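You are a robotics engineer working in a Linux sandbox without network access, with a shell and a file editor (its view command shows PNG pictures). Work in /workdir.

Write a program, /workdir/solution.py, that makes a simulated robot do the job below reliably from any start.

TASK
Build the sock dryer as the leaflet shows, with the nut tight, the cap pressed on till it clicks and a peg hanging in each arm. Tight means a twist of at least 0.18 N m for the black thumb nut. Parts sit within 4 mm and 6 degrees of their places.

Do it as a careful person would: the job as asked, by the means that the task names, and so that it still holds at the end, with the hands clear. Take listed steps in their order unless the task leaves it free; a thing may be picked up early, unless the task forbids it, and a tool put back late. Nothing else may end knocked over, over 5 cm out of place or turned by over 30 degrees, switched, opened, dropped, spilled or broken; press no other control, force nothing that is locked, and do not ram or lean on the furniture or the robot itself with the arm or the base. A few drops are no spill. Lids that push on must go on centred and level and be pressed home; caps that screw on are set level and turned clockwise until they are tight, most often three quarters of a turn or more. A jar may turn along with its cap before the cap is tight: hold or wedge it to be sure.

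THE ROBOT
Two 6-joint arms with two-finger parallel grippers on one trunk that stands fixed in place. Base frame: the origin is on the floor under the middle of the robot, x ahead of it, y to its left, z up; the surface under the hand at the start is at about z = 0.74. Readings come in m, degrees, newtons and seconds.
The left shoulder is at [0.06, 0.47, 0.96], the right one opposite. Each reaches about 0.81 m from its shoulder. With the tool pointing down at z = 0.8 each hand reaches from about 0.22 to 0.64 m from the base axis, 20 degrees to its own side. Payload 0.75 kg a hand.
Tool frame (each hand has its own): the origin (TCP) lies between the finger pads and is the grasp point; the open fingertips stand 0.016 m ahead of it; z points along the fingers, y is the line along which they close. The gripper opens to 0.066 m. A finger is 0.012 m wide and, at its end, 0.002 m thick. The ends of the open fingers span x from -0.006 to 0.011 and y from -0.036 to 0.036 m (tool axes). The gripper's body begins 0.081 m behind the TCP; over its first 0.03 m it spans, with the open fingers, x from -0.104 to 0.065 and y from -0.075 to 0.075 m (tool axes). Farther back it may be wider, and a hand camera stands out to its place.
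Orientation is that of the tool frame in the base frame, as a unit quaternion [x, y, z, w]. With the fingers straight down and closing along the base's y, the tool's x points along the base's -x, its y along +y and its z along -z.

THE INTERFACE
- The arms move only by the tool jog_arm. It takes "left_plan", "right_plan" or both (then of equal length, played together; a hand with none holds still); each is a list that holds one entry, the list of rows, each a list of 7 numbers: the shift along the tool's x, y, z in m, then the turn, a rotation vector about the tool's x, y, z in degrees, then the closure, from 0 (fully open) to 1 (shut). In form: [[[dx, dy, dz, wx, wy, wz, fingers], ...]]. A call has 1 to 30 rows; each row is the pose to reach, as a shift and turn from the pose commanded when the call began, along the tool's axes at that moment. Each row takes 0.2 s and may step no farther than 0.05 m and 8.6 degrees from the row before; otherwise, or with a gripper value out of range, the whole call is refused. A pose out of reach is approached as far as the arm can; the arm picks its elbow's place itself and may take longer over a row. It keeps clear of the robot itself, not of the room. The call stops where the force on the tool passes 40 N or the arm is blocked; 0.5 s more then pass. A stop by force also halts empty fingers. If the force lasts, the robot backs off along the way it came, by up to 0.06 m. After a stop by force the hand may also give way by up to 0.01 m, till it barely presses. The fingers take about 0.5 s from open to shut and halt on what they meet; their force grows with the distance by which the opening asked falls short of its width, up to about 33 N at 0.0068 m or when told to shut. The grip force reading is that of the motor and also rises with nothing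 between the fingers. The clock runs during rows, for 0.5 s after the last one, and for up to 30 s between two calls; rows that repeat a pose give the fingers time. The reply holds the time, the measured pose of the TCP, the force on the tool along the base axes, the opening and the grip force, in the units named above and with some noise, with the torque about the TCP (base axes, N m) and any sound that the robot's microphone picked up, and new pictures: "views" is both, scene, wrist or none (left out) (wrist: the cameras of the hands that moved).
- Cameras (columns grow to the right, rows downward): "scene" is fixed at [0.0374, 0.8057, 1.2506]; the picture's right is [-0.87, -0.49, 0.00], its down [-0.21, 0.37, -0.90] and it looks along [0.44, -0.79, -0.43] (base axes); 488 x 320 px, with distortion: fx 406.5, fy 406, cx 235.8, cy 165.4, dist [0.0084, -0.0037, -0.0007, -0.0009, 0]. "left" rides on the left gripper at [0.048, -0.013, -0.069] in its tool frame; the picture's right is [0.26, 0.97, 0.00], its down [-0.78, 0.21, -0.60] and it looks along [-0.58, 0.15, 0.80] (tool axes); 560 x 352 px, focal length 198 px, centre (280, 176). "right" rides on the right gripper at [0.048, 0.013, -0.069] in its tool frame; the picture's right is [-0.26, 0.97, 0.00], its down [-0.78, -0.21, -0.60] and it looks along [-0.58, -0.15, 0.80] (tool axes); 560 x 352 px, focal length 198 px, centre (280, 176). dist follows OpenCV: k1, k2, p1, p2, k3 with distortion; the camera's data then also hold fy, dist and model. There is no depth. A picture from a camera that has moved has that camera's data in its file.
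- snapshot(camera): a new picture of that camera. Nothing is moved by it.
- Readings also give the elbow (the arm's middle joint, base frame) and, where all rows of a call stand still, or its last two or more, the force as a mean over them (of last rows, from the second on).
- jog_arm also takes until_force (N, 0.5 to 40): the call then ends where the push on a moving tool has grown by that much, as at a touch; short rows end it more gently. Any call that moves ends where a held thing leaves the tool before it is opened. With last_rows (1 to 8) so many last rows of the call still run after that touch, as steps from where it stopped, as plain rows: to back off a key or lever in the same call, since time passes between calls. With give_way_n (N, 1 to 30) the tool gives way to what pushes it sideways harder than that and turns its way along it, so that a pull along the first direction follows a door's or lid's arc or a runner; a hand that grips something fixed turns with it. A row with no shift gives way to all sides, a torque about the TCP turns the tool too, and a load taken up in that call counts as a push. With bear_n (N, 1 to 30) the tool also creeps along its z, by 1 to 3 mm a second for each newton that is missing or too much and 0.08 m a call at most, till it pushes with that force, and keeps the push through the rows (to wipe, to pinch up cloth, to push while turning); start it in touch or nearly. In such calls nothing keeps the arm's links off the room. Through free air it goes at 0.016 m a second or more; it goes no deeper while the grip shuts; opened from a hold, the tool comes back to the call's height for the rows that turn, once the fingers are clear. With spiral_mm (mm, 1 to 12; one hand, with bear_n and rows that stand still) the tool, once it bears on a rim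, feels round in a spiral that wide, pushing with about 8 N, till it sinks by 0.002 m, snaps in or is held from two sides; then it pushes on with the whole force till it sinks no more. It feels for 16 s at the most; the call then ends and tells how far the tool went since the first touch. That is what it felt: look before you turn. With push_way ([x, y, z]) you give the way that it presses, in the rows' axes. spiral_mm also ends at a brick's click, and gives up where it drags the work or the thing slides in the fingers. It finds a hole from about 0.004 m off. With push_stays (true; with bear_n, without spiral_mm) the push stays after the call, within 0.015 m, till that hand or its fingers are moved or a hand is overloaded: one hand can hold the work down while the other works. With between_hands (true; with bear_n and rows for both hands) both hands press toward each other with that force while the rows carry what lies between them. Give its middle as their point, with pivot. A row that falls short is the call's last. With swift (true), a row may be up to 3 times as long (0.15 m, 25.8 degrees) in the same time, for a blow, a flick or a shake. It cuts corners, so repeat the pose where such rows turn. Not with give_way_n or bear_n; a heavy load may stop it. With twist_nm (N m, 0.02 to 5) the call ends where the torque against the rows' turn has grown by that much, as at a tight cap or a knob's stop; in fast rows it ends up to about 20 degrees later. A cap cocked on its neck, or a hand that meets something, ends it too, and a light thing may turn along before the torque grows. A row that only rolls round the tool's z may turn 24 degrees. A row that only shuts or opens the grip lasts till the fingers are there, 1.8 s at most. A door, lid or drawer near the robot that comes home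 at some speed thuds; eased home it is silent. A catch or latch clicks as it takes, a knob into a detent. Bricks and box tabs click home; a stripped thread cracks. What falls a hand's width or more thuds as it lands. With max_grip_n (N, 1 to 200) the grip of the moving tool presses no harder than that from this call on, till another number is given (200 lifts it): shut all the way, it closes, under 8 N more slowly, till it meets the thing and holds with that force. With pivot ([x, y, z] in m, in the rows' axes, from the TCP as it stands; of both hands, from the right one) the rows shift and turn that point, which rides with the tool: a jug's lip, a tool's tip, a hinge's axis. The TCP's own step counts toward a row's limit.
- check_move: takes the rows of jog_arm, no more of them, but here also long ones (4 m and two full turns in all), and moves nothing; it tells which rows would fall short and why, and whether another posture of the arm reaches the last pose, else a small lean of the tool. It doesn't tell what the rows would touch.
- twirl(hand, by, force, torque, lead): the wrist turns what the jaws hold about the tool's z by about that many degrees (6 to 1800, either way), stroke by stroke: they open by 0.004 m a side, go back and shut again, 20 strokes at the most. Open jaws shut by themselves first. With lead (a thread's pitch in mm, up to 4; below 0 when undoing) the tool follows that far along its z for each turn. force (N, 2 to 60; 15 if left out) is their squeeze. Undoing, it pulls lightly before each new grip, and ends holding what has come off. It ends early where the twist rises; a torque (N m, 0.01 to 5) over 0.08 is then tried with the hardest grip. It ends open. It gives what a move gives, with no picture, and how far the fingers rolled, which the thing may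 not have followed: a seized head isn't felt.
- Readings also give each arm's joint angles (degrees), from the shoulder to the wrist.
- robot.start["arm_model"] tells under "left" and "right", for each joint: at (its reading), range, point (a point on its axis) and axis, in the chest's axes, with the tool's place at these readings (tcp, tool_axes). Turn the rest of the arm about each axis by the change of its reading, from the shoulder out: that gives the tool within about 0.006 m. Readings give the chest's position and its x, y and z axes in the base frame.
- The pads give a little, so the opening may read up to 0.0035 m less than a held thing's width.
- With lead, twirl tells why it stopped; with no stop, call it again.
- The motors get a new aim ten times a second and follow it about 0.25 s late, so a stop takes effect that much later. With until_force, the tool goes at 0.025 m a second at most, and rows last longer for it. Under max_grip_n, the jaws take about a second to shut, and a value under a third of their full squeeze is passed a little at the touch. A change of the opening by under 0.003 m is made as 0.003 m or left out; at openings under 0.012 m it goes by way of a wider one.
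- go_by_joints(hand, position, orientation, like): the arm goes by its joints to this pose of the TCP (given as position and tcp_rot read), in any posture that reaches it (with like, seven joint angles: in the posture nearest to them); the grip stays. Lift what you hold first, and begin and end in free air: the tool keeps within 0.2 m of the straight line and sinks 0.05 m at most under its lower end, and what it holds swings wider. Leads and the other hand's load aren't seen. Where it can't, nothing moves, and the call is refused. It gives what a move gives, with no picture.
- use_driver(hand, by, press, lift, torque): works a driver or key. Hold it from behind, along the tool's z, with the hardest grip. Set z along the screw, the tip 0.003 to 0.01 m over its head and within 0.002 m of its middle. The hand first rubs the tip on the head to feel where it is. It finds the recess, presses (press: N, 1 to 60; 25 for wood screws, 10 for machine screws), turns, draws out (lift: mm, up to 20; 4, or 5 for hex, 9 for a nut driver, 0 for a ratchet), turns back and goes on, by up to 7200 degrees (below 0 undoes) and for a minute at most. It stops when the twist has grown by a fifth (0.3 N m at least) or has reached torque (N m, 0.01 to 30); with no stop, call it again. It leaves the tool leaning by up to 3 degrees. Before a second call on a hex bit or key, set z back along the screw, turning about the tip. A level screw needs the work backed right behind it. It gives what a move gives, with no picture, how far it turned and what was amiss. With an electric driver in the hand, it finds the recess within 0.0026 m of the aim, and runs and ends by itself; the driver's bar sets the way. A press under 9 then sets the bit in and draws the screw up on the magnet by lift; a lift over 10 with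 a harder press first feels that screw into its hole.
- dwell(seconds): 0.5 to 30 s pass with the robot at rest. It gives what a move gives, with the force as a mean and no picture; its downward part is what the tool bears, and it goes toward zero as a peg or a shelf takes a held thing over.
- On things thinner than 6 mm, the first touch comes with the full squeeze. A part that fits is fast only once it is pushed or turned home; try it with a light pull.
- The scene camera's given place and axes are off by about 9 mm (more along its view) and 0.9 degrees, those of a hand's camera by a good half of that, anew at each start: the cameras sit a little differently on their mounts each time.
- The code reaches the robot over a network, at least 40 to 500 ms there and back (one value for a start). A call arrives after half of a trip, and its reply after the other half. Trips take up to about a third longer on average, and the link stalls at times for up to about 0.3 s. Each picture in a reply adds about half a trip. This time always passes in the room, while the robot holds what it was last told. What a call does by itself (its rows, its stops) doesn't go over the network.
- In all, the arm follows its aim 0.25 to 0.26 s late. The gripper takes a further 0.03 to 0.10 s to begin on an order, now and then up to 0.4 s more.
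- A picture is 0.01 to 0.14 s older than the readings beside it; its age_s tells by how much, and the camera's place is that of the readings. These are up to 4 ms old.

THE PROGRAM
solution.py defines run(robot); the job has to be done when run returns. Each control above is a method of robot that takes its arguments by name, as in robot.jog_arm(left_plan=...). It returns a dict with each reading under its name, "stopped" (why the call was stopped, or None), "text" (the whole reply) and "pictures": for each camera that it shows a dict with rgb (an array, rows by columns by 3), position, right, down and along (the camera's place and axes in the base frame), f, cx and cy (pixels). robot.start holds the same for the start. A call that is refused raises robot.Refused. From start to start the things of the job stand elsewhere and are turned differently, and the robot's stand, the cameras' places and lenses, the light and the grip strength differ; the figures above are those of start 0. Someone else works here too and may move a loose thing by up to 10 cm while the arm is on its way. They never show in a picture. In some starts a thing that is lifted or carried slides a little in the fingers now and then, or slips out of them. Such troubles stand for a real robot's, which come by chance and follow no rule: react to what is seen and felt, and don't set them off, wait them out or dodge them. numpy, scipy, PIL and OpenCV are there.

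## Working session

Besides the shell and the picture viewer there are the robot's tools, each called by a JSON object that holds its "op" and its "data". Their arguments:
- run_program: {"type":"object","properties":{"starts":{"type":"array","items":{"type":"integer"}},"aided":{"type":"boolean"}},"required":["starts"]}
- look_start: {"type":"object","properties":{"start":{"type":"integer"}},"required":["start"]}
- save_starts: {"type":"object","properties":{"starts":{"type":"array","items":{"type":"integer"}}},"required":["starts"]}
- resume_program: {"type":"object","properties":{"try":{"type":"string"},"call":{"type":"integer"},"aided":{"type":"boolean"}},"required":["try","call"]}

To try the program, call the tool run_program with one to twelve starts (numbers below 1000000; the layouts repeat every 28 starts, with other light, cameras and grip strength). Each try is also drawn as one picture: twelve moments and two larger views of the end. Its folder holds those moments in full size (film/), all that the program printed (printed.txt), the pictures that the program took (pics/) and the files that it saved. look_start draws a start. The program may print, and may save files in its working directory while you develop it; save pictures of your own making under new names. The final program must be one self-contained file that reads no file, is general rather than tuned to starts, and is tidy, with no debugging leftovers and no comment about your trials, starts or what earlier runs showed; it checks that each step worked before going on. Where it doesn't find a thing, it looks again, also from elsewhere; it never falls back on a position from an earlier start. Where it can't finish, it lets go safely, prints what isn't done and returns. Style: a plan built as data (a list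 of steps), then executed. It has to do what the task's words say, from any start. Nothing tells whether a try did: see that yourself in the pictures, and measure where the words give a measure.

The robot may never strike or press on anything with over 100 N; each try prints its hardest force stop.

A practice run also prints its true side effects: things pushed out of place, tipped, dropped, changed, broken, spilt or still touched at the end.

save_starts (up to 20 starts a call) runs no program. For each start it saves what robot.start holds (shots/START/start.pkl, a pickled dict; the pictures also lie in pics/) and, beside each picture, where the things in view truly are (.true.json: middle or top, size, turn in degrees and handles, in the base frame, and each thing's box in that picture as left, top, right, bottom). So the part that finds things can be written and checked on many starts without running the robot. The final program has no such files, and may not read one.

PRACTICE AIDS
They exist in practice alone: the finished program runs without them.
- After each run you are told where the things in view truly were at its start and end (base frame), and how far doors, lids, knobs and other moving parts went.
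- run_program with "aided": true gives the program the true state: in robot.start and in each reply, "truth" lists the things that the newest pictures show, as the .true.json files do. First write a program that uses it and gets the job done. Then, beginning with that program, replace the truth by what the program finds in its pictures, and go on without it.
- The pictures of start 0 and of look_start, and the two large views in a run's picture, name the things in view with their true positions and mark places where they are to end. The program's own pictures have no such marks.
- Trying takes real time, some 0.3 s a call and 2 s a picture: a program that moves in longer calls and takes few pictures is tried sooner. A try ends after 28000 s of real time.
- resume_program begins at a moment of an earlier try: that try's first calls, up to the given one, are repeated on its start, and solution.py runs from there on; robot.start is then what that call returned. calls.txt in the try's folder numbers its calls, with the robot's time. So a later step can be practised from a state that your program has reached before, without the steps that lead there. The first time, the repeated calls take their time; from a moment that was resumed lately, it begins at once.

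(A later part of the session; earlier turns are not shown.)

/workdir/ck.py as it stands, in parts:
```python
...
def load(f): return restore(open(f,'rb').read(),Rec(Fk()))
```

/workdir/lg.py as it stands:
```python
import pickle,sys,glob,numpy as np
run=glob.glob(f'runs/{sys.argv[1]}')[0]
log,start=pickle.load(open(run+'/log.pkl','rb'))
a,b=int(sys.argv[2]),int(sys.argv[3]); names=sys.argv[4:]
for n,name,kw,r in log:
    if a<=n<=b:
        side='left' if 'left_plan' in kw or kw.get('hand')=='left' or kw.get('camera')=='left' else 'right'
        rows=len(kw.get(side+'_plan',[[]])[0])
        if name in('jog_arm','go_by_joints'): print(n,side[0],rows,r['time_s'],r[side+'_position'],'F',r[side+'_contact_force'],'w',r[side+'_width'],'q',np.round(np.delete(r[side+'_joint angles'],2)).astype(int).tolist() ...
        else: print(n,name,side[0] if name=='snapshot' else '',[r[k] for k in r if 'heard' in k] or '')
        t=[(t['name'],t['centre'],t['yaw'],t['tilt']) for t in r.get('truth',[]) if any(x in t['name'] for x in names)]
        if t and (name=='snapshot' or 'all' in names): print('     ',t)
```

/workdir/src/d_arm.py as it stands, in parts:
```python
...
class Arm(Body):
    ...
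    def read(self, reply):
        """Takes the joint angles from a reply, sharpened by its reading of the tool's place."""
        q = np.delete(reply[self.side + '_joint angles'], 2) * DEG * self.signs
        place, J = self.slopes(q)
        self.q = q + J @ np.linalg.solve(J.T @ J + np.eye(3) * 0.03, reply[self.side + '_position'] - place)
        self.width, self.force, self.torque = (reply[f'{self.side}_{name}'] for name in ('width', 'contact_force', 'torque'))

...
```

{"op": "run_program", "data": {"starts": [1,3,5,6,9,10,12,17,22,23], "aided": true}}

```text
start 1: the program ran to its end; ended at 2871 s after 1540 calls; force stops 0; side effects: none; picture: runs/030_start1/film.png
truly, at the start (base frame, m): peg dish middle [0.341, 0.311, 0.77], turned -112.0 degrees; mast sleeve middle [0.429, 0.174, 0.77], turned 94.0 degrees; mast sleeve middle [0.333, 0.166, 0.77], turned -164.0 degrees; dryer hub middle [0.404, -0.242, 0.761], turned 124.0 degrees; dryer arm middle [0.52, 0.356, 0.752], turned 97.0 degrees; hanging peg middle [0.561, -0.255, 0.789], turned -90.0 degrees; dryer arm middle [0.534, 0.279, 0.768], turned 0.0 degrees; hanging peg middle [0.561, -0.302, 0.789], turned -90.0 degrees; dryer arm middle [0.534, 0.233, 0.768], turned 0.0 degrees; hanging peg middle [0.561, -0.349, 0.789], turned -90.0 degrees; dryer arm middle [0.534, 0.187, 0.768], turned 0.0 degrees; hanging peg middle [0.561, -0.396, 0.789], turned -90.0 degrees; dryer arm middle [0.656, 0.09, 0.748], turned -82.0 degrees; hanging peg middle [0.561, -0.443, 0.789], turned -90.0 degrees; dryer arm middle [0.534, 0.095, 0.768], turned 0.0 degrees; hanging peg middle [0.561, -0.49, 0.789], turned -90.0 degrees
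truly, at the end (base frame, m): peg dish middle [0.487, -0.081, 0.79], turned 3.0 degrees; mast sleeve middle [0.487, -0.081, 0.874], turned 49.0 degrees; mast sleeve middle [0.487, -0.081, 0.832], turned 161.0 degrees; dryer hub middle [0.487, -0.081, 0.907], turned -92.0 degrees; dryer arm middle [0.549, -0.048, 0.917], turned 28.0 degrees; hanging peg middle [0.49, 0.031, 0.915], turned -117.0 degrees; dryer arm middle [0.546, -0.118, 0.917], turned -32.0 degrees; hanging peg middle [0.581, -0.14, 0.915], turned -111.0 degrees; dryer arm middle [0.489, -0.011, 0.917], turned 88.0 degrees; hanging peg middle [0.393, -0.02, 0.916], turned -31.0 degrees; dryer arm middle [0.483, -0.151, 0.917], turned -93.0 degrees; hanging peg middle [0.387, -0.133, 0.916], turned -121.0 degrees; dryer arm middle [0.425, -0.113, 0.917], turned -152.0 degrees; hanging peg middle [0.481, -0.193, 0.916], turned -52.0 degrees; dryer arm middle [0.428, -0.043, 0.917], turned 147.0 degrees; hanging peg middle [0.587, -0.029, 0.915], turned -72.0 degrees
arm 4: the arm has shifted in the hand
arm 4: the arm has shifted in the hand
arm 4: the arm has shifted in the hand
peg 3: the peg has shifted in the hand
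peg 3: the peg has shifted in the hand
peg 3: the peg is not seen in its seat
peg 6: the peg has shifted in the hand
peg 6: the peg is not seen in its seat
DONE 2866

start 3: the program ran to its end; ended at 3013 s after 1670 calls; force stops 0; side effects: none; picture: runs/030_start3/film.png
truly, at the start (base frame, m): peg dish middle [0.441, 0.383, 0.77], turned 44.0 degrees; mast sleeve middle [0.496, 0.261, 0.77], turned 65.0 degrees; mast sleeve middle [0.71, 0.349, 0.752], turned -100.0 degrees; dryer hub middle [0.5, -0.218, 0.761], turned 47.0 degrees; dryer arm middle [0.574, 0.427, 0.752], turned -151.0 degrees; hanging peg middle [0.611, -0.205, 0.789], turned -90.0 degrees; dryer arm middle [0.584, 0.329, 0.768], turned 0.0 degrees; hanging peg middle [0.611, -0.252, 0.789], turned -90.0 degrees; dryer arm middle [0.584, 0.283, 0.768], turned 0.0 degrees; hanging peg middle [0.611, -0.299, 0.789], turned -90.0 degrees; dryer arm middle [0.374, 0.219, 0.757], turned -61.0 degrees; hanging peg middle [0.611, -0.346, 0.789], turned -90.0 degrees; dryer arm middle [0.584, 0.191, 0.768], turned 0.0 degrees; hanging peg middle [0.611, -0.393, 0.789], turned -90.0 degrees; dryer arm middle [0.584, 0.145, 0.768], turned 0.0 degrees; hanging peg middle [0.611, -0.44, 0.789], turned -90.0 degrees
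truly, at the end (base frame, m): peg dish middle [0.536, -0.035, 0.79], turned 92.0 degrees; mast sleeve middle [0.535, -0.035, 0.832], turned 8.0 degrees; mast sleeve middle [0.536, -0.035, 0.874], turned 8.0 degrees; dryer hub middle [0.536, -0.035, 0.907], turned 144.0 degrees; dryer arm middle [0.592, -0.077, 0.917], turned -37.0 degrees; hanging peg middle [0.433, -0.079, 0.915], turned -75.0 degrees; dryer arm middle [0.543, 0.034, 0.917], turned 84.0 degrees; hanging peg middle [0.522, -0.145, 0.915], turned -122.0 degrees; dryer arm middle [0.527, -0.105, 0.917], turned -97.0 degrees; hanging peg middle [0.445, 0.031, 0.915], turned -136.0 degrees; dryer arm middle [0.599, -0.007, 0.917], turned 23.0 degrees; dryer arm middle [0.479, 0.006, 0.917], turned 145.0 degrees; dryer arm middle [0.471, -0.063, 0.917], turned -157.0 degrees; hanging peg middle [0.638, 0.009, 0.916], turned 24.0 degrees; clamp disc middle [0.536, -0.034, 0.937], turned -179.0 degrees; black thumb nut middle [0.536, -0.035, 0.95], turned 172.0 degrees
arm 4: the arm has shifted in the hand
arm 4: the arm has shifted in the hand
peg 1: the peg needs a new grip
DONE 2998

start 5: the program ran to its end; ended at 2015 s after 1087 calls; force stops 0; side effects: none; picture: runs/030_start5/film.png
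truly, at the start (base frame, m): peg dish middle [0.394, 0.371, 0.77], turned 174.0 degrees; mast sleeve middle [0.322, 0.279, 0.77], turned 1.0 degrees; mast sleeve middle [0.619, 0.346, 0.77], turned -87.0 degrees; dryer hub middle [0.436, -0.207, 0.761], turned 159.0 degrees; dryer arm middle [0.534, 0.375, 0.768], turned 0.0 degrees; hanging peg middle [0.561, -0.205, 0.789], turned -90.0 degrees; dryer arm middle [0.534, 0.329, 0.768], turned 0.0 degrees; hanging peg middle [0.561, -0.252, 0.789], turned -90.0 degrees; dryer arm middle [0.534, 0.283, 0.768], turned 0.0 degrees; hanging peg middle [0.561, -0.299, 0.789], turned -90.0 degrees; dryer arm middle [0.534, 0.237, 0.768], turned 0.0 degrees; hanging peg middle [0.561, -0.346, 0.789], turned -90.0 degrees; dryer arm middle [0.534, 0.191, 0.768], turned 0.0 degrees; hanging peg middle [0.561, -0.393, 0.789], turned -90.0 degrees; dryer arm middle [0.645, 0.21, 0.748], turned -101.0 degrees; hanging peg middle [0.561, -0.44, 0.789], turned -90.0 degrees
truly, at the end (base frame, m): peg dish middle [0.488, -0.024, 0.79], turned -137.0 degrees; mast sleeve middle [0.487, -0.024, 0.832], turned -155.0 degrees; mast sleeve middle [0.487, -0.024, 0.874], turned -177.0 degrees; dryer hub middle [0.487, -0.024, 0.907], turned -90.0 degrees; dryer arm middle [0.549, 0.011, 0.913], turned 30.0 degrees; hanging peg middle [0.562, -0.202, 0.789], turned -90.0 degrees; dryer arm middle [0.356, -0.098, 0.758], turned 81.0 degrees; hanging peg middle [0.562, -0.249, 0.789], turned -90.0 degrees; dryer arm middle [0.535, 0.286, 0.768], turned 0.0 degrees; hanging peg middle [0.562, -0.296, 0.789], turned -90.0 degrees; dryer arm middle [0.535, 0.24, 0.768], turned 0.0 degrees; hanging peg middle [0.562, -0.343, 0.789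], turned -90.0 degrees; hanging peg middle [0.562, -0.39, 0.789], turned -90.0 degrees; dryer arm middle [0.645, 0.21, 0.748], turned -101.0 degrees; hanging peg middle [0.562, -0.437, 0.789], turned -90.0 degrees; clamp disc middle [0.285, -0.208, 0.752], turned -168.0 degrees
arm 2: the arm needs a new grip
arm 2: the arm does not go in
arm 2: the arm does not go in
arm 3: the arm has shifted in the hand
arm 3: the arm needs a new grip
arm 3: the left arm cannot reach that far
arm 3: the arm needs a new grip
arm 3: the arm has shifted in the hand
arm 3: the arm has shifted in the hand
arm 3: the arm has shifted in the hand
FAILED 7 arm 3
clear: the arm needs a new grip

start 6: the program ran to its end; ended at 2012 s after 933 calls; force stops 0; side effects: none; picture: runs/030_start6/film.png
truly, at the start (base frame, m): peg dish middle [0.39, 0.245, 0.77], turned 90.0 degrees; mast sleeve middle [0.303, 0.184, 0.77], turned 73.0 degrees; mast sleeve middle [0.318, 0.116, 0.77], turned -72.0 degrees; dryer hub middle [0.343, -0.249, 0.761], turned 178.0 degrees; dryer arm middle [0.538, 0.372, 0.752], turned -26.0 degrees; hanging peg middle [0.561, -0.255, 0.789], turned -90.0 degrees; dryer arm middle [0.534, 0.279, 0.768], turned 0.0 degrees; hanging peg middle [0.561, -0.302, 0.789], turned -90.0 degrees; dryer arm middle [0.534, 0.233, 0.768], turned 0.0 degrees; hanging peg middle [0.561, -0.349, 0.789], turned -90.0 degrees; dryer arm middle [0.534, 0.187, 0.768], turned 0.0 degrees; hanging peg middle [0.561, -0.396, 0.789], turned -90.0 degrees; dryer arm middle [0.653, 0.1, 0.752], turned 146.0 degrees; dryer arm middle [0.534, 0.095, 0.768], turned 0.0 degrees; clamp disc middle [0.476, -0.387, 0.753], turned -156.0 degrees; black thumb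 nut middle [0.608, -0.303, 0.757], turned 127.0 degrees
truly, at the end (base frame, m): peg dish middle [0.486, -0.08, 0.79], turned -74.0 degrees; mast sleeve middle [0.486, -0.079, 0.874], turned 16.0 degrees; mast sleeve middle [0.486, -0.079, 0.832], turned -77.0 degrees; dryer hub middle [0.486, -0.08, 0.907], turned -35.0 degrees; dryer arm middle [0.55, -0.05, 0.914], turned 25.0 degrees; hanging peg middle [0.561, -0.255, 0.789], turned -90.0 degrees; dryer arm middle [0.544, -0.12, 0.914], turned -35.0 degrees; hanging peg middle [0.561, -0.302, 0.789], turned -90.0 degrees; dryer arm middle [0.574, -0.145, 0.758], turned -110.0 degrees; hanging peg middle [0.561, -0.349, 0.789], turned -90.0 degrees; dryer arm middle [0.489, -0.145, 0.78], turned 72.0 degrees; hanging peg middle [0.561, -0.396, 0.789], turned -90.0 degrees; dryer arm middle [0.492, -0.01, 0.915], turned 85.0 degrees; hanging peg middle [0.561, -0.443, 0.789], turned -90.0 degrees; dryer arm middle [0.48, -0.15, 0.915], turned -95.0 degrees; hanging peg middle [0.561, -0.49, 0.789], turned -90.0 degrees
lower sleeve: the left arm was stopped
arm 3: the arm has shifted in the hand
arm 4: the arm has shifted in the hand
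arm 4: the arm has shifted in the hand
arm 4: the arm has shifted in the hand
arm 4: the arm is not seen in its seat
arm 4: the arm needs a new grip
arm 4: the arm is not seen in its seat
arm 4: the arm is not seen in its seat
FAILED 8 arm 4

start 9: the program ran to its end; ended at 3491 s after 1779 calls; force stops 0; side effects: none; picture: runs/030_start9/film.png
truly, at the start (base frame, m): peg dish middle [0.368, 0.379, 0.767], turned -178.0 degrees; mast sleeve middle [0.384, 0.198, 0.77], turned -60.0 degrees; mast sleeve middle [0.355, 0.133, 0.77], turned 179.0 degrees; dryer hub middle [0.362, -0.362, 0.761], turned -94.0 degrees; dryer arm middle [0.448, 0.35, 0.752], turned -86.0 degrees; hanging peg middle [0.561, -0.255, 0.789], turned -90.0 degrees; dryer arm middle [0.534, 0.279, 0.768], turned 0.0 degrees; hanging peg middle [0.561, -0.302, 0.789], turned -90.0 degrees; dryer arm middle [0.383, 0.251, 0.757], turned -171.0 degrees; hanging peg middle [0.561, -0.349, 0.789], turned -90.0 degrees; dryer arm middle [0.534, 0.187, 0.768], turned 0.0 degrees; hanging peg middle [0.561, -0.396, 0.789], turned -90.0 degrees; dryer arm middle [0.652, 0.177, 0.748], turned 106.0 degrees; hanging peg middle [0.561, -0.443, 0.789], turned -90.0 degrees; dryer arm middle [0.534, 0.095, 0.768], turned 0.0 degrees; hanging peg middle [0.561, -0.49, 0.789], turned -90.0 degrees
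truly, at the end (base frame, m): peg dish middle [0.49, -0.079, 0.79], turned 39.0 degrees; mast sleeve middle [0.489, -0.08, 0.874], turned -111.0 degrees; mast sleeve middle [0.489, -0.079, 0.832], turned 94.0 degrees; dryer hub middle [0.489, -0.079, 0.907], turned 92.0 degrees; dryer arm middle [0.548, -0.043, 0.917], turned 32.0 degrees; hanging peg middle [0.392, -0.025, 0.915], turned -128.0 degrees; dryer arm middle [0.427, -0.045, 0.917], turned 151.0 degrees; hanging peg middle [0.491, -0.192, 0.915], turned 153.0 degrees; dryer arm middle [0.55, -0.113, 0.917], turned -28.0 degrees; hanging peg middle [0.583, -0.021, 0.916], turned -111.0 degrees; dryer arm middle [0.49, -0.15, 0.917], turned -89.0 degrees; hanging peg middle [0.587, -0.132, 0.915], turned -150.0 degrees; dryer arm middle [0.487, -0.009, 0.917], turned 91.0 degrees; hanging peg middle [0.392, -0.137, 0.915], turned -50.0 degrees; dryer arm middle [0.428, -0.115, 0.917], turned -149.0 degrees; hanging peg middle [0.486, 0.032, 0.915], turned -150.0 degrees
arm 1: the arm slipped out of the left hand
arm 4: the arm is not seen in its seat
arm 5: the arm is not where it was
arm 6: the arm is not between the fingers
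arm 6: the arm is not between the fingers
arm 6: the arm is not between the fingers
peg 1: the peg has shifted in the hand
peg 3: the peg is not seen in its seat
peg 4: the peg has shifted in the hand
DONE 3476

start 10: the program ran to its end; ended at 2799 s after 1751 calls; force stops 0; side effects: none; picture: runs/030_start10/film.png
truly, at the start (base frame, m): peg dish middle [0.421, 0.38, 0.77], turned -90.0 degrees; mast sleeve middle [0.471, 0.271, 0.77], turned 51.0 degrees; mast sleeve middle [0.691, 0.25, 0.761], turned -9.0 degrees; dryer hub middle [0.527, -0.225, 0.761], turned -92.0 degrees; dryer arm middle [0.513, 0.469, 0.752], turned 79.0 degrees; hanging peg middle [0.611, -0.155, 0.789], turned -90.0 degrees; dryer arm middle [0.584, 0.379, 0.768], turned 0.0 degrees; hanging peg middle [0.611, -0.202, 0.789], turned -90.0 degrees; dryer arm middle [0.584, 0.333, 0.768], turned 0.0 degrees; hanging peg middle [0.611, -0.249, 0.789], turned -90.0 degrees; dryer arm middle [0.41, 0.487, 0.754], turned 163.0 degrees; hanging peg middle [0.611, -0.296, 0.789], turned -90.0 degrees; dryer arm middle [0.584, 0.241, 0.768], turned 0.0 degrees; hanging peg middle [0.611, -0.343, 0.789], turned -90.0 degrees; dryer arm middle [0.584, 0.195, 0.768], turned 0.0 degrees; hanging peg middle [0.611, -0.39, 0.789], turned -90.0 degrees
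truly, at the end (base frame, m): peg dish middle [0.539, 0.023, 0.79], turned 114.0 degrees; mast sleeve middle [0.539, 0.022, 0.832], turned 27.0 degrees; mast sleeve middle [0.539, 0.022, 0.874], turned -15.0 degrees; dryer hub middle [0.539, 0.022, 0.907], turned -88.0 degrees; dryer arm middle [0.601, -0.011, 0.917], turned -28.0 degrees; hanging peg middle [0.611, -0.155, 0.789], turned -90.0 degrees; dryer arm middle [0.541, -0.048, 0.917], turned -88.0 degrees; hanging peg middle [0.611, -0.202, 0.789], turned -90.0 degrees; dryer arm middle [0.478, 0.056, 0.917], turned 151.0 degrees; hanging peg middle [0.611, -0.249, 0.789], turned -90.0 degrees; dryer arm middle [0.599, 0.059, 0.917], turned 32.0 degrees; hanging peg middle [0.639, -0.03, 0.915], turned -24.0 degrees; dryer arm middle [0.479, -0.015, 0.917], turned -148.0 degrees; hanging peg middle [0.395, -0.126, 0.779], turned 18.0 degrees; dryer arm middle [0.537, 0.092, 0.917], turned 92.0 degrees; hanging peg middle [0.635, 0.08, 0.915], turned 9.0 degrees
peg 1: the peg needs a new grip
peg 1: the peg slipped out of the left hand
peg 1: the peg is not seen in its seat
peg 3: the left hand missed the peg
peg 3: the left hand missed the peg
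peg 3: the left hand missed the peg
peg 3: the left hand missed the peg
peg 3: the left hand missed the peg
peg 3: the left hand missed the peg
peg 3: the left hand missed the peg
FAILED 17 peg 3
clear: the peg needs a new grip

start 12: the program ran to its end; ended at 2716 s after 1333 calls; force stops 0; side effects: none; picture: runs/030_start12/film.png
truly, at the start (base frame, m): peg dish middle [0.352, 0.297, 0.77], turned 8.0 degrees; mast sleeve middle [0.428, 0.489, 0.752], turned 175.0 degrees; mast sleeve middle [0.35, 0.203, 0.77], turned -127.0 degrees; dryer hub middle [0.421, -0.148, 0.761], turned -12.0 degrees; dryer arm middle [0.534, 0.425, 0.768], turned 0.0 degrees; hanging peg middle [0.561, -0.155, 0.789], turned -90.0 degrees; dryer arm middle [0.375, 0.449, 0.752], turned 114.0 degrees; hanging peg middle [0.561, -0.202, 0.789], turned -90.0 degrees; dryer arm middle [0.534, 0.333, 0.768], turned 0.0 degrees; hanging peg middle [0.561, -0.249, 0.789], turned -90.0 degrees; dryer arm middle [0.534, 0.287, 0.768], turned 0.0 degrees; hanging peg middle [0.561, -0.296, 0.789], turned -90.0 degrees; dryer arm middle [0.658, 0.247, 0.748], turned 77.0 degrees; hanging peg middle [0.561, -0.343, 0.789], turned -90.0 degrees; dryer arm middle [0.534, 0.195, 0.768], turned 0.0 degrees; hanging peg middle [0.561, -0.39, 0.789], turned -90.0 degrees
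truly, at the end (base frame, m): peg dish middle [0.482, 0.026, 0.79], turned 170.0 degrees; mast sleeve middle [0.482, 0.027, 0.874], turned -22.0 degrees; mast sleeve middle [0.482, 0.027, 0.832], turned 171.0 degrees; dryer hub middle [0.482, 0.026, 0.907], turned 90.0 degrees; dryer arm middle [0.482, 0.096, 0.917], turned 91.0 degrees; dryer arm middle [0.543, 0.062, 0.917], turned 31.0 degrees; hanging peg middle [0.553, -0.201, 0.789], turned -90.0 degrees; dryer arm middle [0.483, -0.044, 0.917], turned -90.0 degrees; hanging peg middle [0.552, -0.248, 0.789], turned -91.0 degrees; dryer arm middle [0.421, 0.061, 0.918], turned 150.0 degrees; hanging peg middle [0.552, -0.295, 0.789], turned -91.0 degrees; dryer arm middle [0.421, -0.009, 0.917], turned -151.0 degrees; hanging peg middle [0.551, -0.342, 0.789], turned -91.0 degrees; dryer arm middle [0.543, -0.008, 0.917], turned -30.0 degrees; hanging peg middle [0.551, -0.389, 0.789], turned -91.0 degrees; clamp disc middle [0.482, 0.025, 0.937], turned -18.0 degrees
cap: the cap is not where it was
cap: the cap slipped out of the right hand
cap: no cap can be taken
cap: no cap can be taken
cap: no cap can be taken
cap: the cap needs a new grip
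cap: the cap needs a new grip
FAILED 14 cap

start 17: the program ran to its end; ended at 3976 s after 2265 calls; force stops 1, the hardest at 40 N; side effects: none; picture: runs/030_start17/film.png
truly, at the start (base frame, m): peg dish middle [0.464, 0.208, 0.77], turned -79.0 degrees; mast sleeve middle [0.433, 0.354, 0.77], turned -78.0 degrees; mast sleeve middle [0.385, 0.124, 0.77], turned 81.0 degrees; dryer hub middle [0.518, -0.241, 0.761], turned 156.0 degrees; dryer arm middle [0.584, 0.325, 0.768], turned 0.0 degrees; hanging peg middle [0.611, -0.255, 0.789], turned -90.0 degrees; dryer arm middle [0.38, 0.364, 0.752], turned -81.0 degrees; hanging peg middle [0.611, -0.302, 0.789], turned -90.0 degrees; dryer arm middle [0.584, 0.233, 0.768], turned 0.0 degrees; hanging peg middle [0.611, -0.349, 0.789], turned -90.0 degrees; dryer arm middle [0.584, 0.187, 0.768], turned 0.0 degrees; hanging peg middle [0.611, -0.396, 0.789], turned -90.0 degrees; dryer arm middle [0.584, 0.141, 0.768], turned 0.0 degrees; hanging peg middle [0.611, -0.443, 0.789], turned -90.0 degrees; dryer arm middle [0.697, 0.135, 0.748], turned 82.0 degrees; clamp disc middle [0.436, -0.285, 0.753], turned -93.0 degrees
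truly, at the end (base frame, m): peg dish middle [0.538, -0.078, 0.79], turned -136.0 degrees; mast sleeve middle [0.538, -0.079, 0.874], turned -114.0 degrees; mast sleeve middle [0.538, -0.078, 0.832], turned 143.0 degrees; dryer hub middle [0.538, -0.078, 0.907], turned -88.0 degrees; dryer arm middle [0.54, -0.149, 0.917], turned -88.0 degrees; hanging peg middle [0.723, -0.263, 0.749], turned -76.0 degrees; dryer arm middle [0.598, -0.042, 0.917], turned 32.0 degrees; hanging peg middle [0.541, -0.19, 0.915], turned -89.0 degrees; dryer arm middle [0.536, -0.008, 0.917], turned 91.0 degrees; hanging peg middle [0.535, 0.034, 0.915], turned -138.0 degrees; dryer arm middle [0.6, -0.112, 0.917], turned -28.0 degrees; hanging peg middle [0.637, -0.132, 0.915], turned -120.0 degrees; dryer arm middle [0.477, -0.045, 0.917], turned 151.0 degrees; hanging peg middle [0.44, -0.024, 0.916], turned 89.0 degrees; dryer arm middle [0.479, -0.115, 0.918], turned -148.0 degrees; hanging peg middle [0.633, -0.02, 0.915], turned -88.0 degrees
nut: the nut needs a new grip
peg 2: the right arm was stopped
peg 2: the peg slipped out of the right hand
peg 2: the peg has shifted in the hand
peg 2: the right arm cannot reach that far
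peg 5: the peg has shifted in the hand
peg 5: the peg needs a new grip
peg 6: no peg can be taken
peg 6: the right arm was stopped
peg 6: no peg can be taken
peg 6: no peg can be taken
peg 6: no peg can be taken
peg 6: the left arm was stopped
peg 6: no peg can be taken
FAILED 20 peg 6

start 22: the program ran to its end; ended at 1868 s after 1041 calls; force stops 0; side effects: none; picture: runs/030_start22/film.png
truly, at the start (base frame, m): peg dish middle [0.44, 0.404, 0.77], turned -91.0 degrees; mast sleeve middle [0.376, 0.28, 0.77], turned 124.0 degrees; mast sleeve middle [0.702, 0.212, 0.761], turned -70.0 degrees; dryer hub middle [0.513, -0.167, 0.761], turned 133.0 degrees; dryer arm middle [0.604, 0.455, 0.757], turned -7.0 degrees; hanging peg middle [0.611, -0.155, 0.789], turned -90.0 degrees; dryer arm middle [0.584, 0.379, 0.768], turned 0.0 degrees; hanging peg middle [0.611, -0.202, 0.789], turned -90.0 degrees; dryer arm middle [0.461, 0.476, 0.748], turned 0.0 degrees; hanging peg middle [0.611, -0.249, 0.789], turned -90.0 degrees; dryer arm middle [0.584, 0.287, 0.768], turned 0.0 degrees; hanging peg middle [0.611, -0.296, 0.789], turned -90.0 degrees; dryer arm middle [0.58, 0.197, 0.758], turned 98.0 degrees; hanging peg middle [0.611, -0.343, 0.789], turned -90.0 degrees; dryer arm middle [0.713, 0.357, 0.756], turned -72.0 degrees; hanging peg middle [0.611, -0.39, 0.789], turned -90.0 degrees
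truly, at the end (base frame, m): peg dish middle [0.54, 0.019, 0.79], turned 155.0 degrees; mast sleeve middle [0.54, 0.019, 0.832], turned 63.0 degrees; mast sleeve middle [0.54, 0.019, 0.874], turned -108.0 degrees; dryer hub middle [0.54, 0.02, 0.907], turned -152.0 degrees; dryer arm middle [0.538, -0.051, 0.915], turned -92.0 degrees; hanging peg middle [0.614, -0.156, 0.789], turned -90.0 degrees; dryer arm middle [0.602, 0.053, 0.915], turned 28.0 degrees; hanging peg middle [0.613, -0.203, 0.789], turned -90.0 degrees; dryer arm middle [0.542, 0.09, 0.915], turned 88.0 degrees; hanging peg middle [0.613, -0.25, 0.789], turned -90.0 degrees; dryer arm middle [0.6, -0.017, 0.915], turned -32.0 degrees; hanging peg middle [0.613, -0.297, 0.789], turned -90.0 degrees; dryer arm middle [0.478, -0.013, 0.915], turned -152.0 degrees; hanging peg middle [0.612, -0.344, 0.789], turned -90.0 degrees; dryer arm middle [0.48, 0.057, 0.915], turned 148.0 degrees; hanging peg middle [0.612, -0.391, 0.789], turned -90.0 degrees
arm 6: the arm is not between the fingers
arm 6: the arm is not between the fingers
arm 6: the arm is not between the fingers
arm 6: no arm can be taken
arm 6: no arm can be taken
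nut: the nut is not where it was
tighten the nut: no hand can swing round the nut
tighten the nut: no hand can swing round the nut
tighten the nut: no hand can swing round the nut
tighten the nut: no hand can swing round the nut
tighten the nut: no hand can swing round the nut
tighten the nut: no hand can swing round the nut
tighten the nut: no hand can swing round the nut
FAILED 13 tighten the nut

start 23: the program ran to its end; ended at 3188 s after 1517 calls; force stops 0; side effects: none; picture: runs/030_start23/film.png
truly, at the start (base frame, m): peg dish middle [0.434, 0.259, 0.77], turned -80.0 degrees; mast sleeve middle [0.547, 0.349, 0.752], turned -2.0 degrees; mast sleeve middle [0.459, 0.113, 0.77], turned 103.0 degrees; dryer hub middle [0.494, -0.299, 0.761], turned -90.0 degrees; dryer arm middle [0.584, 0.275, 0.768], turned 0.0 degrees; hanging peg middle [0.611, -0.305, 0.789], turned -90.0 degrees; dryer arm middle [0.584, 0.229, 0.768], turned 0.0 degrees; hanging peg middle [0.611, -0.352, 0.789], turned -90.0 degrees; dryer arm middle [0.373, 0.136, 0.752], turned 21.0 degrees; hanging peg middle [0.611, -0.399, 0.789], turned -90.0 degrees; dryer arm middle [0.584, 0.137, 0.768], turned 0.0 degrees; hanging peg middle [0.611, -0.446, 0.789], turned -90.0 degrees; dryer arm middle [0.584, 0.091, 0.768], turned 0.0 degrees; hanging peg middle [0.611, -0.493, 0.789], turned -90.0 degrees; dryer arm middle [0.584, 0.045, 0.768], turned 0.0 degrees; hanging peg middle [0.611, -0.54, 0.789], turned -90.0 degrees
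truly, at the end (base frame, m): peg dish middle [0.537, -0.133, 0.79], turned 168.0 degrees; mast sleeve middle [0.537, -0.133, 0.874], turned 29.0 degrees; mast sleeve middle [0.537, -0.133, 0.832], turned 33.0 degrees; dryer hub middle [0.537, -0.133, 0.907], turned -30.0 degrees; hanging peg middle [0.44, -0.189, 0.915], turned 69.0 degrees; hanging peg middle [0.439, -0.078, 0.915], turned -71.0 degrees; dryer arm middle [0.597, -0.098, 0.917], turned 31.0 degrees; hanging peg middle [0.538, -0.246, 0.915], turned -171.0 degrees; dryer arm middle [0.537, -0.204, 0.917], turned -90.0 degrees; dryer arm middle [0.476, -0.099, 0.917], turned 151.0 degrees; hanging peg middle [0.633, -0.076, 0.916], turned -88.0 degrees; dryer arm middle [0.476, -0.169, 0.917], turned -150.0 degrees; clamp disc middle [0.537, -0.132, 0.937], turned -172.0 degrees; black thumb nut middle [0.537, -0.133, 0.95], turned 26.0 degrees; mast cap middle [0.537, -0.133, 0.972], turned 68.0 degrees; dryer stand middle [0.537, -0.133, 0.86], turned -92.0 degrees
dish: the dish needs a new grip
disc: the disc is not between the fingers
peg 2: the peg has shifted in the hand
peg 2: the peg has shifted in the hand
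DONE 3172
```

```bash
cd /workdir; tr(){ grep -v "wind\|   sight\|   take" runs/030_start$1/trace.txt; }; tr 5 | sed -n '/CK 04/,$p' | cut -c1-190
```

```text
CK 04 call 337 t 543 01:33:42
   pick 16.9s left {} skew 0 w 0.0264 0.042 part [0.535 0.375 0.768] pad [0.041 0.    0.012] z [-0.18 -0.17 -0.97] q [ -6.  55.  55.  -9.  81. -45.]
   from_hand 0.0s left (np.int64(1), (array([-0.005,  0.   ,  0.01 ]), np.float64(0.0129)))
   from_hand 0.0s right (0, (array([ 28.,  63.,  51.,  99.,  69., -30.]), np.float64(0.915)))
   lower 391 True [ 0.7 -0.5 19.2] [-0.3 -0.   1.1]
   accept True [-0.7 -0.8  0.6] 3.9 0.72
CK 05 call 400 t 656 01:35:48
   pick 0.6s left {} skew 0 w 0.0092 0.025 part [0.535 0.191 0.768] pad [-0.02 -0.    0.01] z [ 0.71 -0.   -0.7 ] q [-43.  38. 105.  91.  29.  61.]
   from_hand 0.0s left (0, (array([-54.,  50.,  47.,  27.,  44., 147.]), np.float64(0.915)))
   rub 434 0.4 [ 1.  -1.4 18.2] [-0.3 -0.6 15.6]
   lower 438 True [ 0.5 -0.  21.3] [-0.5 -2.5  4.1]
   rub 461 0.4 [ 0.8 -1.3 16.4] [ 0.9 -0.2 14.3]
   rub 464 0.4 [ 0.  -0.7 12.7] [-0.1 -0.5 11.4]
   rub 469 0.4 [ 0.7 -1.2  7.4] [ 0.8 -0.3  4.8]
   lower 472 True [ 0.2  0.3 20.7] [0.2 0.4 5.8]
>> 495 arm 2: the arm needs a new grip
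   gather 512 4 arm:0.80@[ 0.334 -0.087  0.756] up 1.0 missing []
   pick 0.8s left {} skew 0 w 0.0092 0.025 part [ 0.334 -0.087  0.756] pad [-0.02  0.    0.01] z [-0.08 -0.57 -0.82] q [ -55.   49.   76.  -41.   37. -101.]
   from_hand 0.0s left (0, (array([-54.,  50.,  47.,  28.,  44., 145.]), np.float64(0.915)))
   lower 549 True [ 0.3 -0.3 23.1] [-0.  -2.2  2.7]
   rub 571 0.4 [-0.3 -2.   3.7] [-0.9 -1.   4.5]
   rub 573 1.2 [-0.9 -1.   4.5] [-1.1 -1.   4.8]
   rub 576 2.0 [-1.1 -1.   4.8] [-1.  -1.   4.9]
   lower 577 False [-0.8  0.9 20.9] [-0.6 -1.6  5.9]
   rub 604 0.4 [ 1.5 -1.6 20.6] [-0.7 -0.4 20.9]
   rub 606 1.2 [-0.7 -0.4 20.9] [-1.7 -1.  17.1]
   rub 612 0.4 [ 0.6 -2.1  5.7] [-0.1 -0.9  6.1]
   rub 614 1.2 [-0.1 -0.9  6.1] [ 0.2 -1.2  6.2]
   rub 617 2.0 [ 0.2 -1.2  6.2] [-0.6 -0.8  6.5]
   lower 618 False [ 0.3 -0.2 22.8] [-0.6 -0.8  6.8]
   rub 635 0.4 [-0.1 -1.8  4. ] [-0.5 -0.8  5.1]
   rub 637 1.2 [-0.5 -0.8  5.1] [-0.3 -0.8  5.3]
   rub 640 2.0 [-0.3 -0.8  5.3] [-0.5 -0.9  5.4]
   lower 641 False [ 0.  -0.1 22.2] [-0.1 -1.2  6.7]
>> 642 arm 2: the arm does not go in
   from_hand 0.0s left (0, (array([-53.,  47.,  54.,  26.,  36., 148.]), np.float64(0.915)))
   rub 691 0.4 [-1.8 -3.3 20.1] [-1.7 -3.  19.6]
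   rub 693 1.2 [-1.7 -3.  19.6] [-1.8 -1.9 20.2]
   rub 696 2.0 [-1.8 -1.9 20.2] [-1.5 -0.4 20.4]
   lower 697 False [-2.9 -2.8 21.4] [-1.6 -0.3 20.6]
   rub 743 0.4 [-0.5 -2.9 19. ] [-1.5 -1.7 19.1]
   rub 745 1.2 [-1.5 -1.7 19.1] [-1.5 -1.9 18.9]
   rub 748 2.0 [-1.5 -1.9 18.9] [ 2.6  1.7 20.4]
   lower 749 False [-2.7 -1.4 21. ] [ 2.4  1.5 20.3]
   rub 791 0.4 [ 0.2 -2.2 18.4] [-1.2 -0.1 18.8]
   rub 793 1.2 [-1.2 -0.1 18.8] [-1.5 -1.  18.6]
   rub 796 2.0 [-1.5 -1.  18.6] [-0.8 -1.  18. ]
   lower 797 False [-1.6 -1.4 22.4] [-0.6 -1.2 18.2]
   rub 811 0.4 [-0.6 -2.  16.8] [-1.4 -1.1 16.3]
   rub 813 1.2 [-1.4 -1.1 16.3] [-1.1  0.5 15.7]
   rub 816 2.0 [-1.1  0.5 15.7] [-1.   1.1 14.4]
   rub 821 0.4 [-0.1 -2.4 12. ] [-0.3 -0.5 12. ]
   rub 823 1.2 [-0.3 -0.5 12. ] [-0.1  0.9 12.8]
   rub 826 2.0 [-0.1  0.9 12.8] [-0.1 -0.1 11.3]
   rub 829 0.4 [ 0.4 -1.5  9.9] [-0.1 -0.6  9.8]
   rub 831 1.2 [-0.1 -0.6  9.8] [-0.1  0.7  9.9]
   rub 834 2.0 [-0.1  0.7  9.9] [-0.2  1.2 10.1]
   lower 835 False [-1.1 -0.7 22.2] [-0.4  1.1 10.1]
>> 836 arm 2: the arm does not go in
   from_hand 0.4s left (np.int64(1), (array([0.015, 0.   , 0.01 ]), np.float64(0.0129)))
   from_hand 0.0s right (0, (array([ 29.,  44.,  91., -45., -52., -63.]), np.float64(0.914)))
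   lower 881 True [ 0.2 -0.6 21.1] [ 0.   1.1 -0.2]
   accept True [1.2 1.5 0.8] 3.2 0.74
CK 06 call 890 t 1582 02:02:40
   pick 0.7s left {} skew 0 w 0.0092 0.025 part [0.535 0.329 0.768] pad [-0.    0.    0.01] z [-0.26  0.01 -0.97] q [-15.  53.  58.  -2.  83. -11.]
   from_hand 0.0s left (0, (array([ -41.,   46.,   44.,   -9.,   80., -130.]), np.float64(0.916)))
   rub 928 0.4 [ 3.   0.1 19.7] [ 0.6  0.  16.5]
   rub 935 0.4 [ 3.8 -0.1  9.8] [ 1.3 -0.3  9.7]
   rub 937 1.2 [ 1.3 -0.3  9.7] [0.4 0.1 9.2]
   rub 940 2.0 [0.4 0.1 9.2] [-1.7 -0.7  9.2]
   lower 941 False [ 2.1  0.4 20.3] [-1.6 -0.7  9.4]
>> 945 arm 3: the arm has shifted in the hand
   from_hand 0.5s left None
>> 950 arm 3: the arm needs a new grip
   gather 965 4 arm:0.75@[ 0.336 -0.005  0.758] up 1.0 missing []
   pick 1.2s left {} skew 15 w 0.0092 0.036 part [ 0.336 -0.005  0.758] pad [-0.02 -0.    0.01] z [-0.47 -0.43 -0.77] q [-48.  54.  68. -42.  67. -64.]
   from_hand 0.0s left (0, (array([ -40.,   40.,   59.,  -23.,   63., -121.]), np.float64(0.916)))
   rub 1000 0.4 [ 0.8  0.1 11.6] [ 1.8  0.3 11.2]
   rub 1002 1.2 [ 1.8  0.3 11.2] [2.4 3.8 5.9]
   lower 1005 True [ 1.  -0.4 24.3] [ 1.2 -0.6  1.7]
>> 1016 arm 3: the left arm cannot reach that far
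   from_hand 0.4s left (np.int64(1), (array([0.041, 0.009, 0.01 ]), np.float64(0.0129)))
>> 1032 arm 3: the arm needs a new grip
   gather 1046 4 arm:0.67@[0.339 0.065 0.759] up 0.1 missing []
   pick 0.1s left {} skew 0 w 0.0129 0.029 part [0.339 0.065 0.759] pad [-0.005  0.     0.01 ] z [ 0.02  0.34 -0.94] q [-60.  57.  55.  13.  85.  15.]
   from_hand 0.0s left (0, (array([-65.,  55.,  65.,  97.,  81., -28.]), np.float64(0.916)))
>> 1062 arm 3: the arm has shifted in the hand
   from_hand 0.0s left (0, (array([-65.,  54.,  70., -79., -81., 148.]), np.float64(0.917)))
>> 1071 arm 3: the arm has shifted in the hand
   from_hand 0.0s left (0, (array([-65.,  54.,  71., -78., -78., 148.]), np.float64(0.917)))
>> 1078 arm 3: the arm has shifted in the hand
CK 07 call 1078 t 1986 02:09:44
>> 1078 FAILED 7 arm 3
>> 1084 clear: the arm needs a new grip
```

```bash
cd /workdir; cat cr.py sh.py; python3 - <<'E'
s=open('lg.py').read()
s=s.replace("log,start=pickle.load(open(run+'/log.pkl','rb'))","""f=open(run+'/log.pk','rb'); start=pickle.load(f); log=[]
try:
    while 1: log.append(pickle.load(f))
except EOFError: pass""")
open('lg.py','w').write(s)
E
```

```text
import sys,cv2,numpy as np,glob
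run='runs/'+sys.argv[1]; half=110; ims=[]
for n in sys.argv[2:]:
    if n.startswith('h='): half=int(n[2:]); continue
    im=cv2.imread(f'{run}/o{int(n):04d}.jpg')
    for k in range(im.shape[1]//1120):
        t=im[:,k*1120:(k+1)*1120]; m=(t[...,2]>170)&(t[...,1]<70)&(t[...,0]<70)
        c=np.median(np.argwhere(m),0).astype(int) if m.sum()>5 else np.array([352,560])
        c=np.clip(c,half,np.array(t.shape[:2])-half); t=cv2.resize(t[c[0]-half:c[0]+half,c[1]-half:c[1]+half],(330,330),interpolation=cv2.INTER_CUBIC)
        cv2.putText(t,n,(5,20),0,.7,(0,255,255),2); ims.append(t)
ims+=[0*ims[0]]*(-len(ims)%4)
cv2.imwrite('v/a.png',np.vstack([np.hstack(ims[i:i+4]) for i in range(0,len(ims),4)]))
import sys,cv2,numpy as np,glob
run=glob.glob(f'runs/{sys.argv[1]}*')[0] if not sys.argv[1].startswith('runs') else sys.argv[1]
sc=0.7
ims=[]
for n in sys.argv[2:]:
    if n.startswith('s='): sc=float(n[2:]); continue
    im=cv2.imread(f'{run}/o{int(n):04d}.jpg')
    for k in range(im.shape[1]//1120):
        t=cv2.resize(im[:,k*1120:(k+1)*1120],None,fx=sc,fy=sc,interpolation=cv2.INTER_AREA); cv2.putText(t,n,(5,20),0,.7,(0,255,255),2); ims.append(t)
ims+=[0*ims[0]]*(len(ims)%2)
cv2.imwrite('v/a.png',np.vstack([np.hstack(ims[i:i+2]) for i in range(0,len(ims),2)]))
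```

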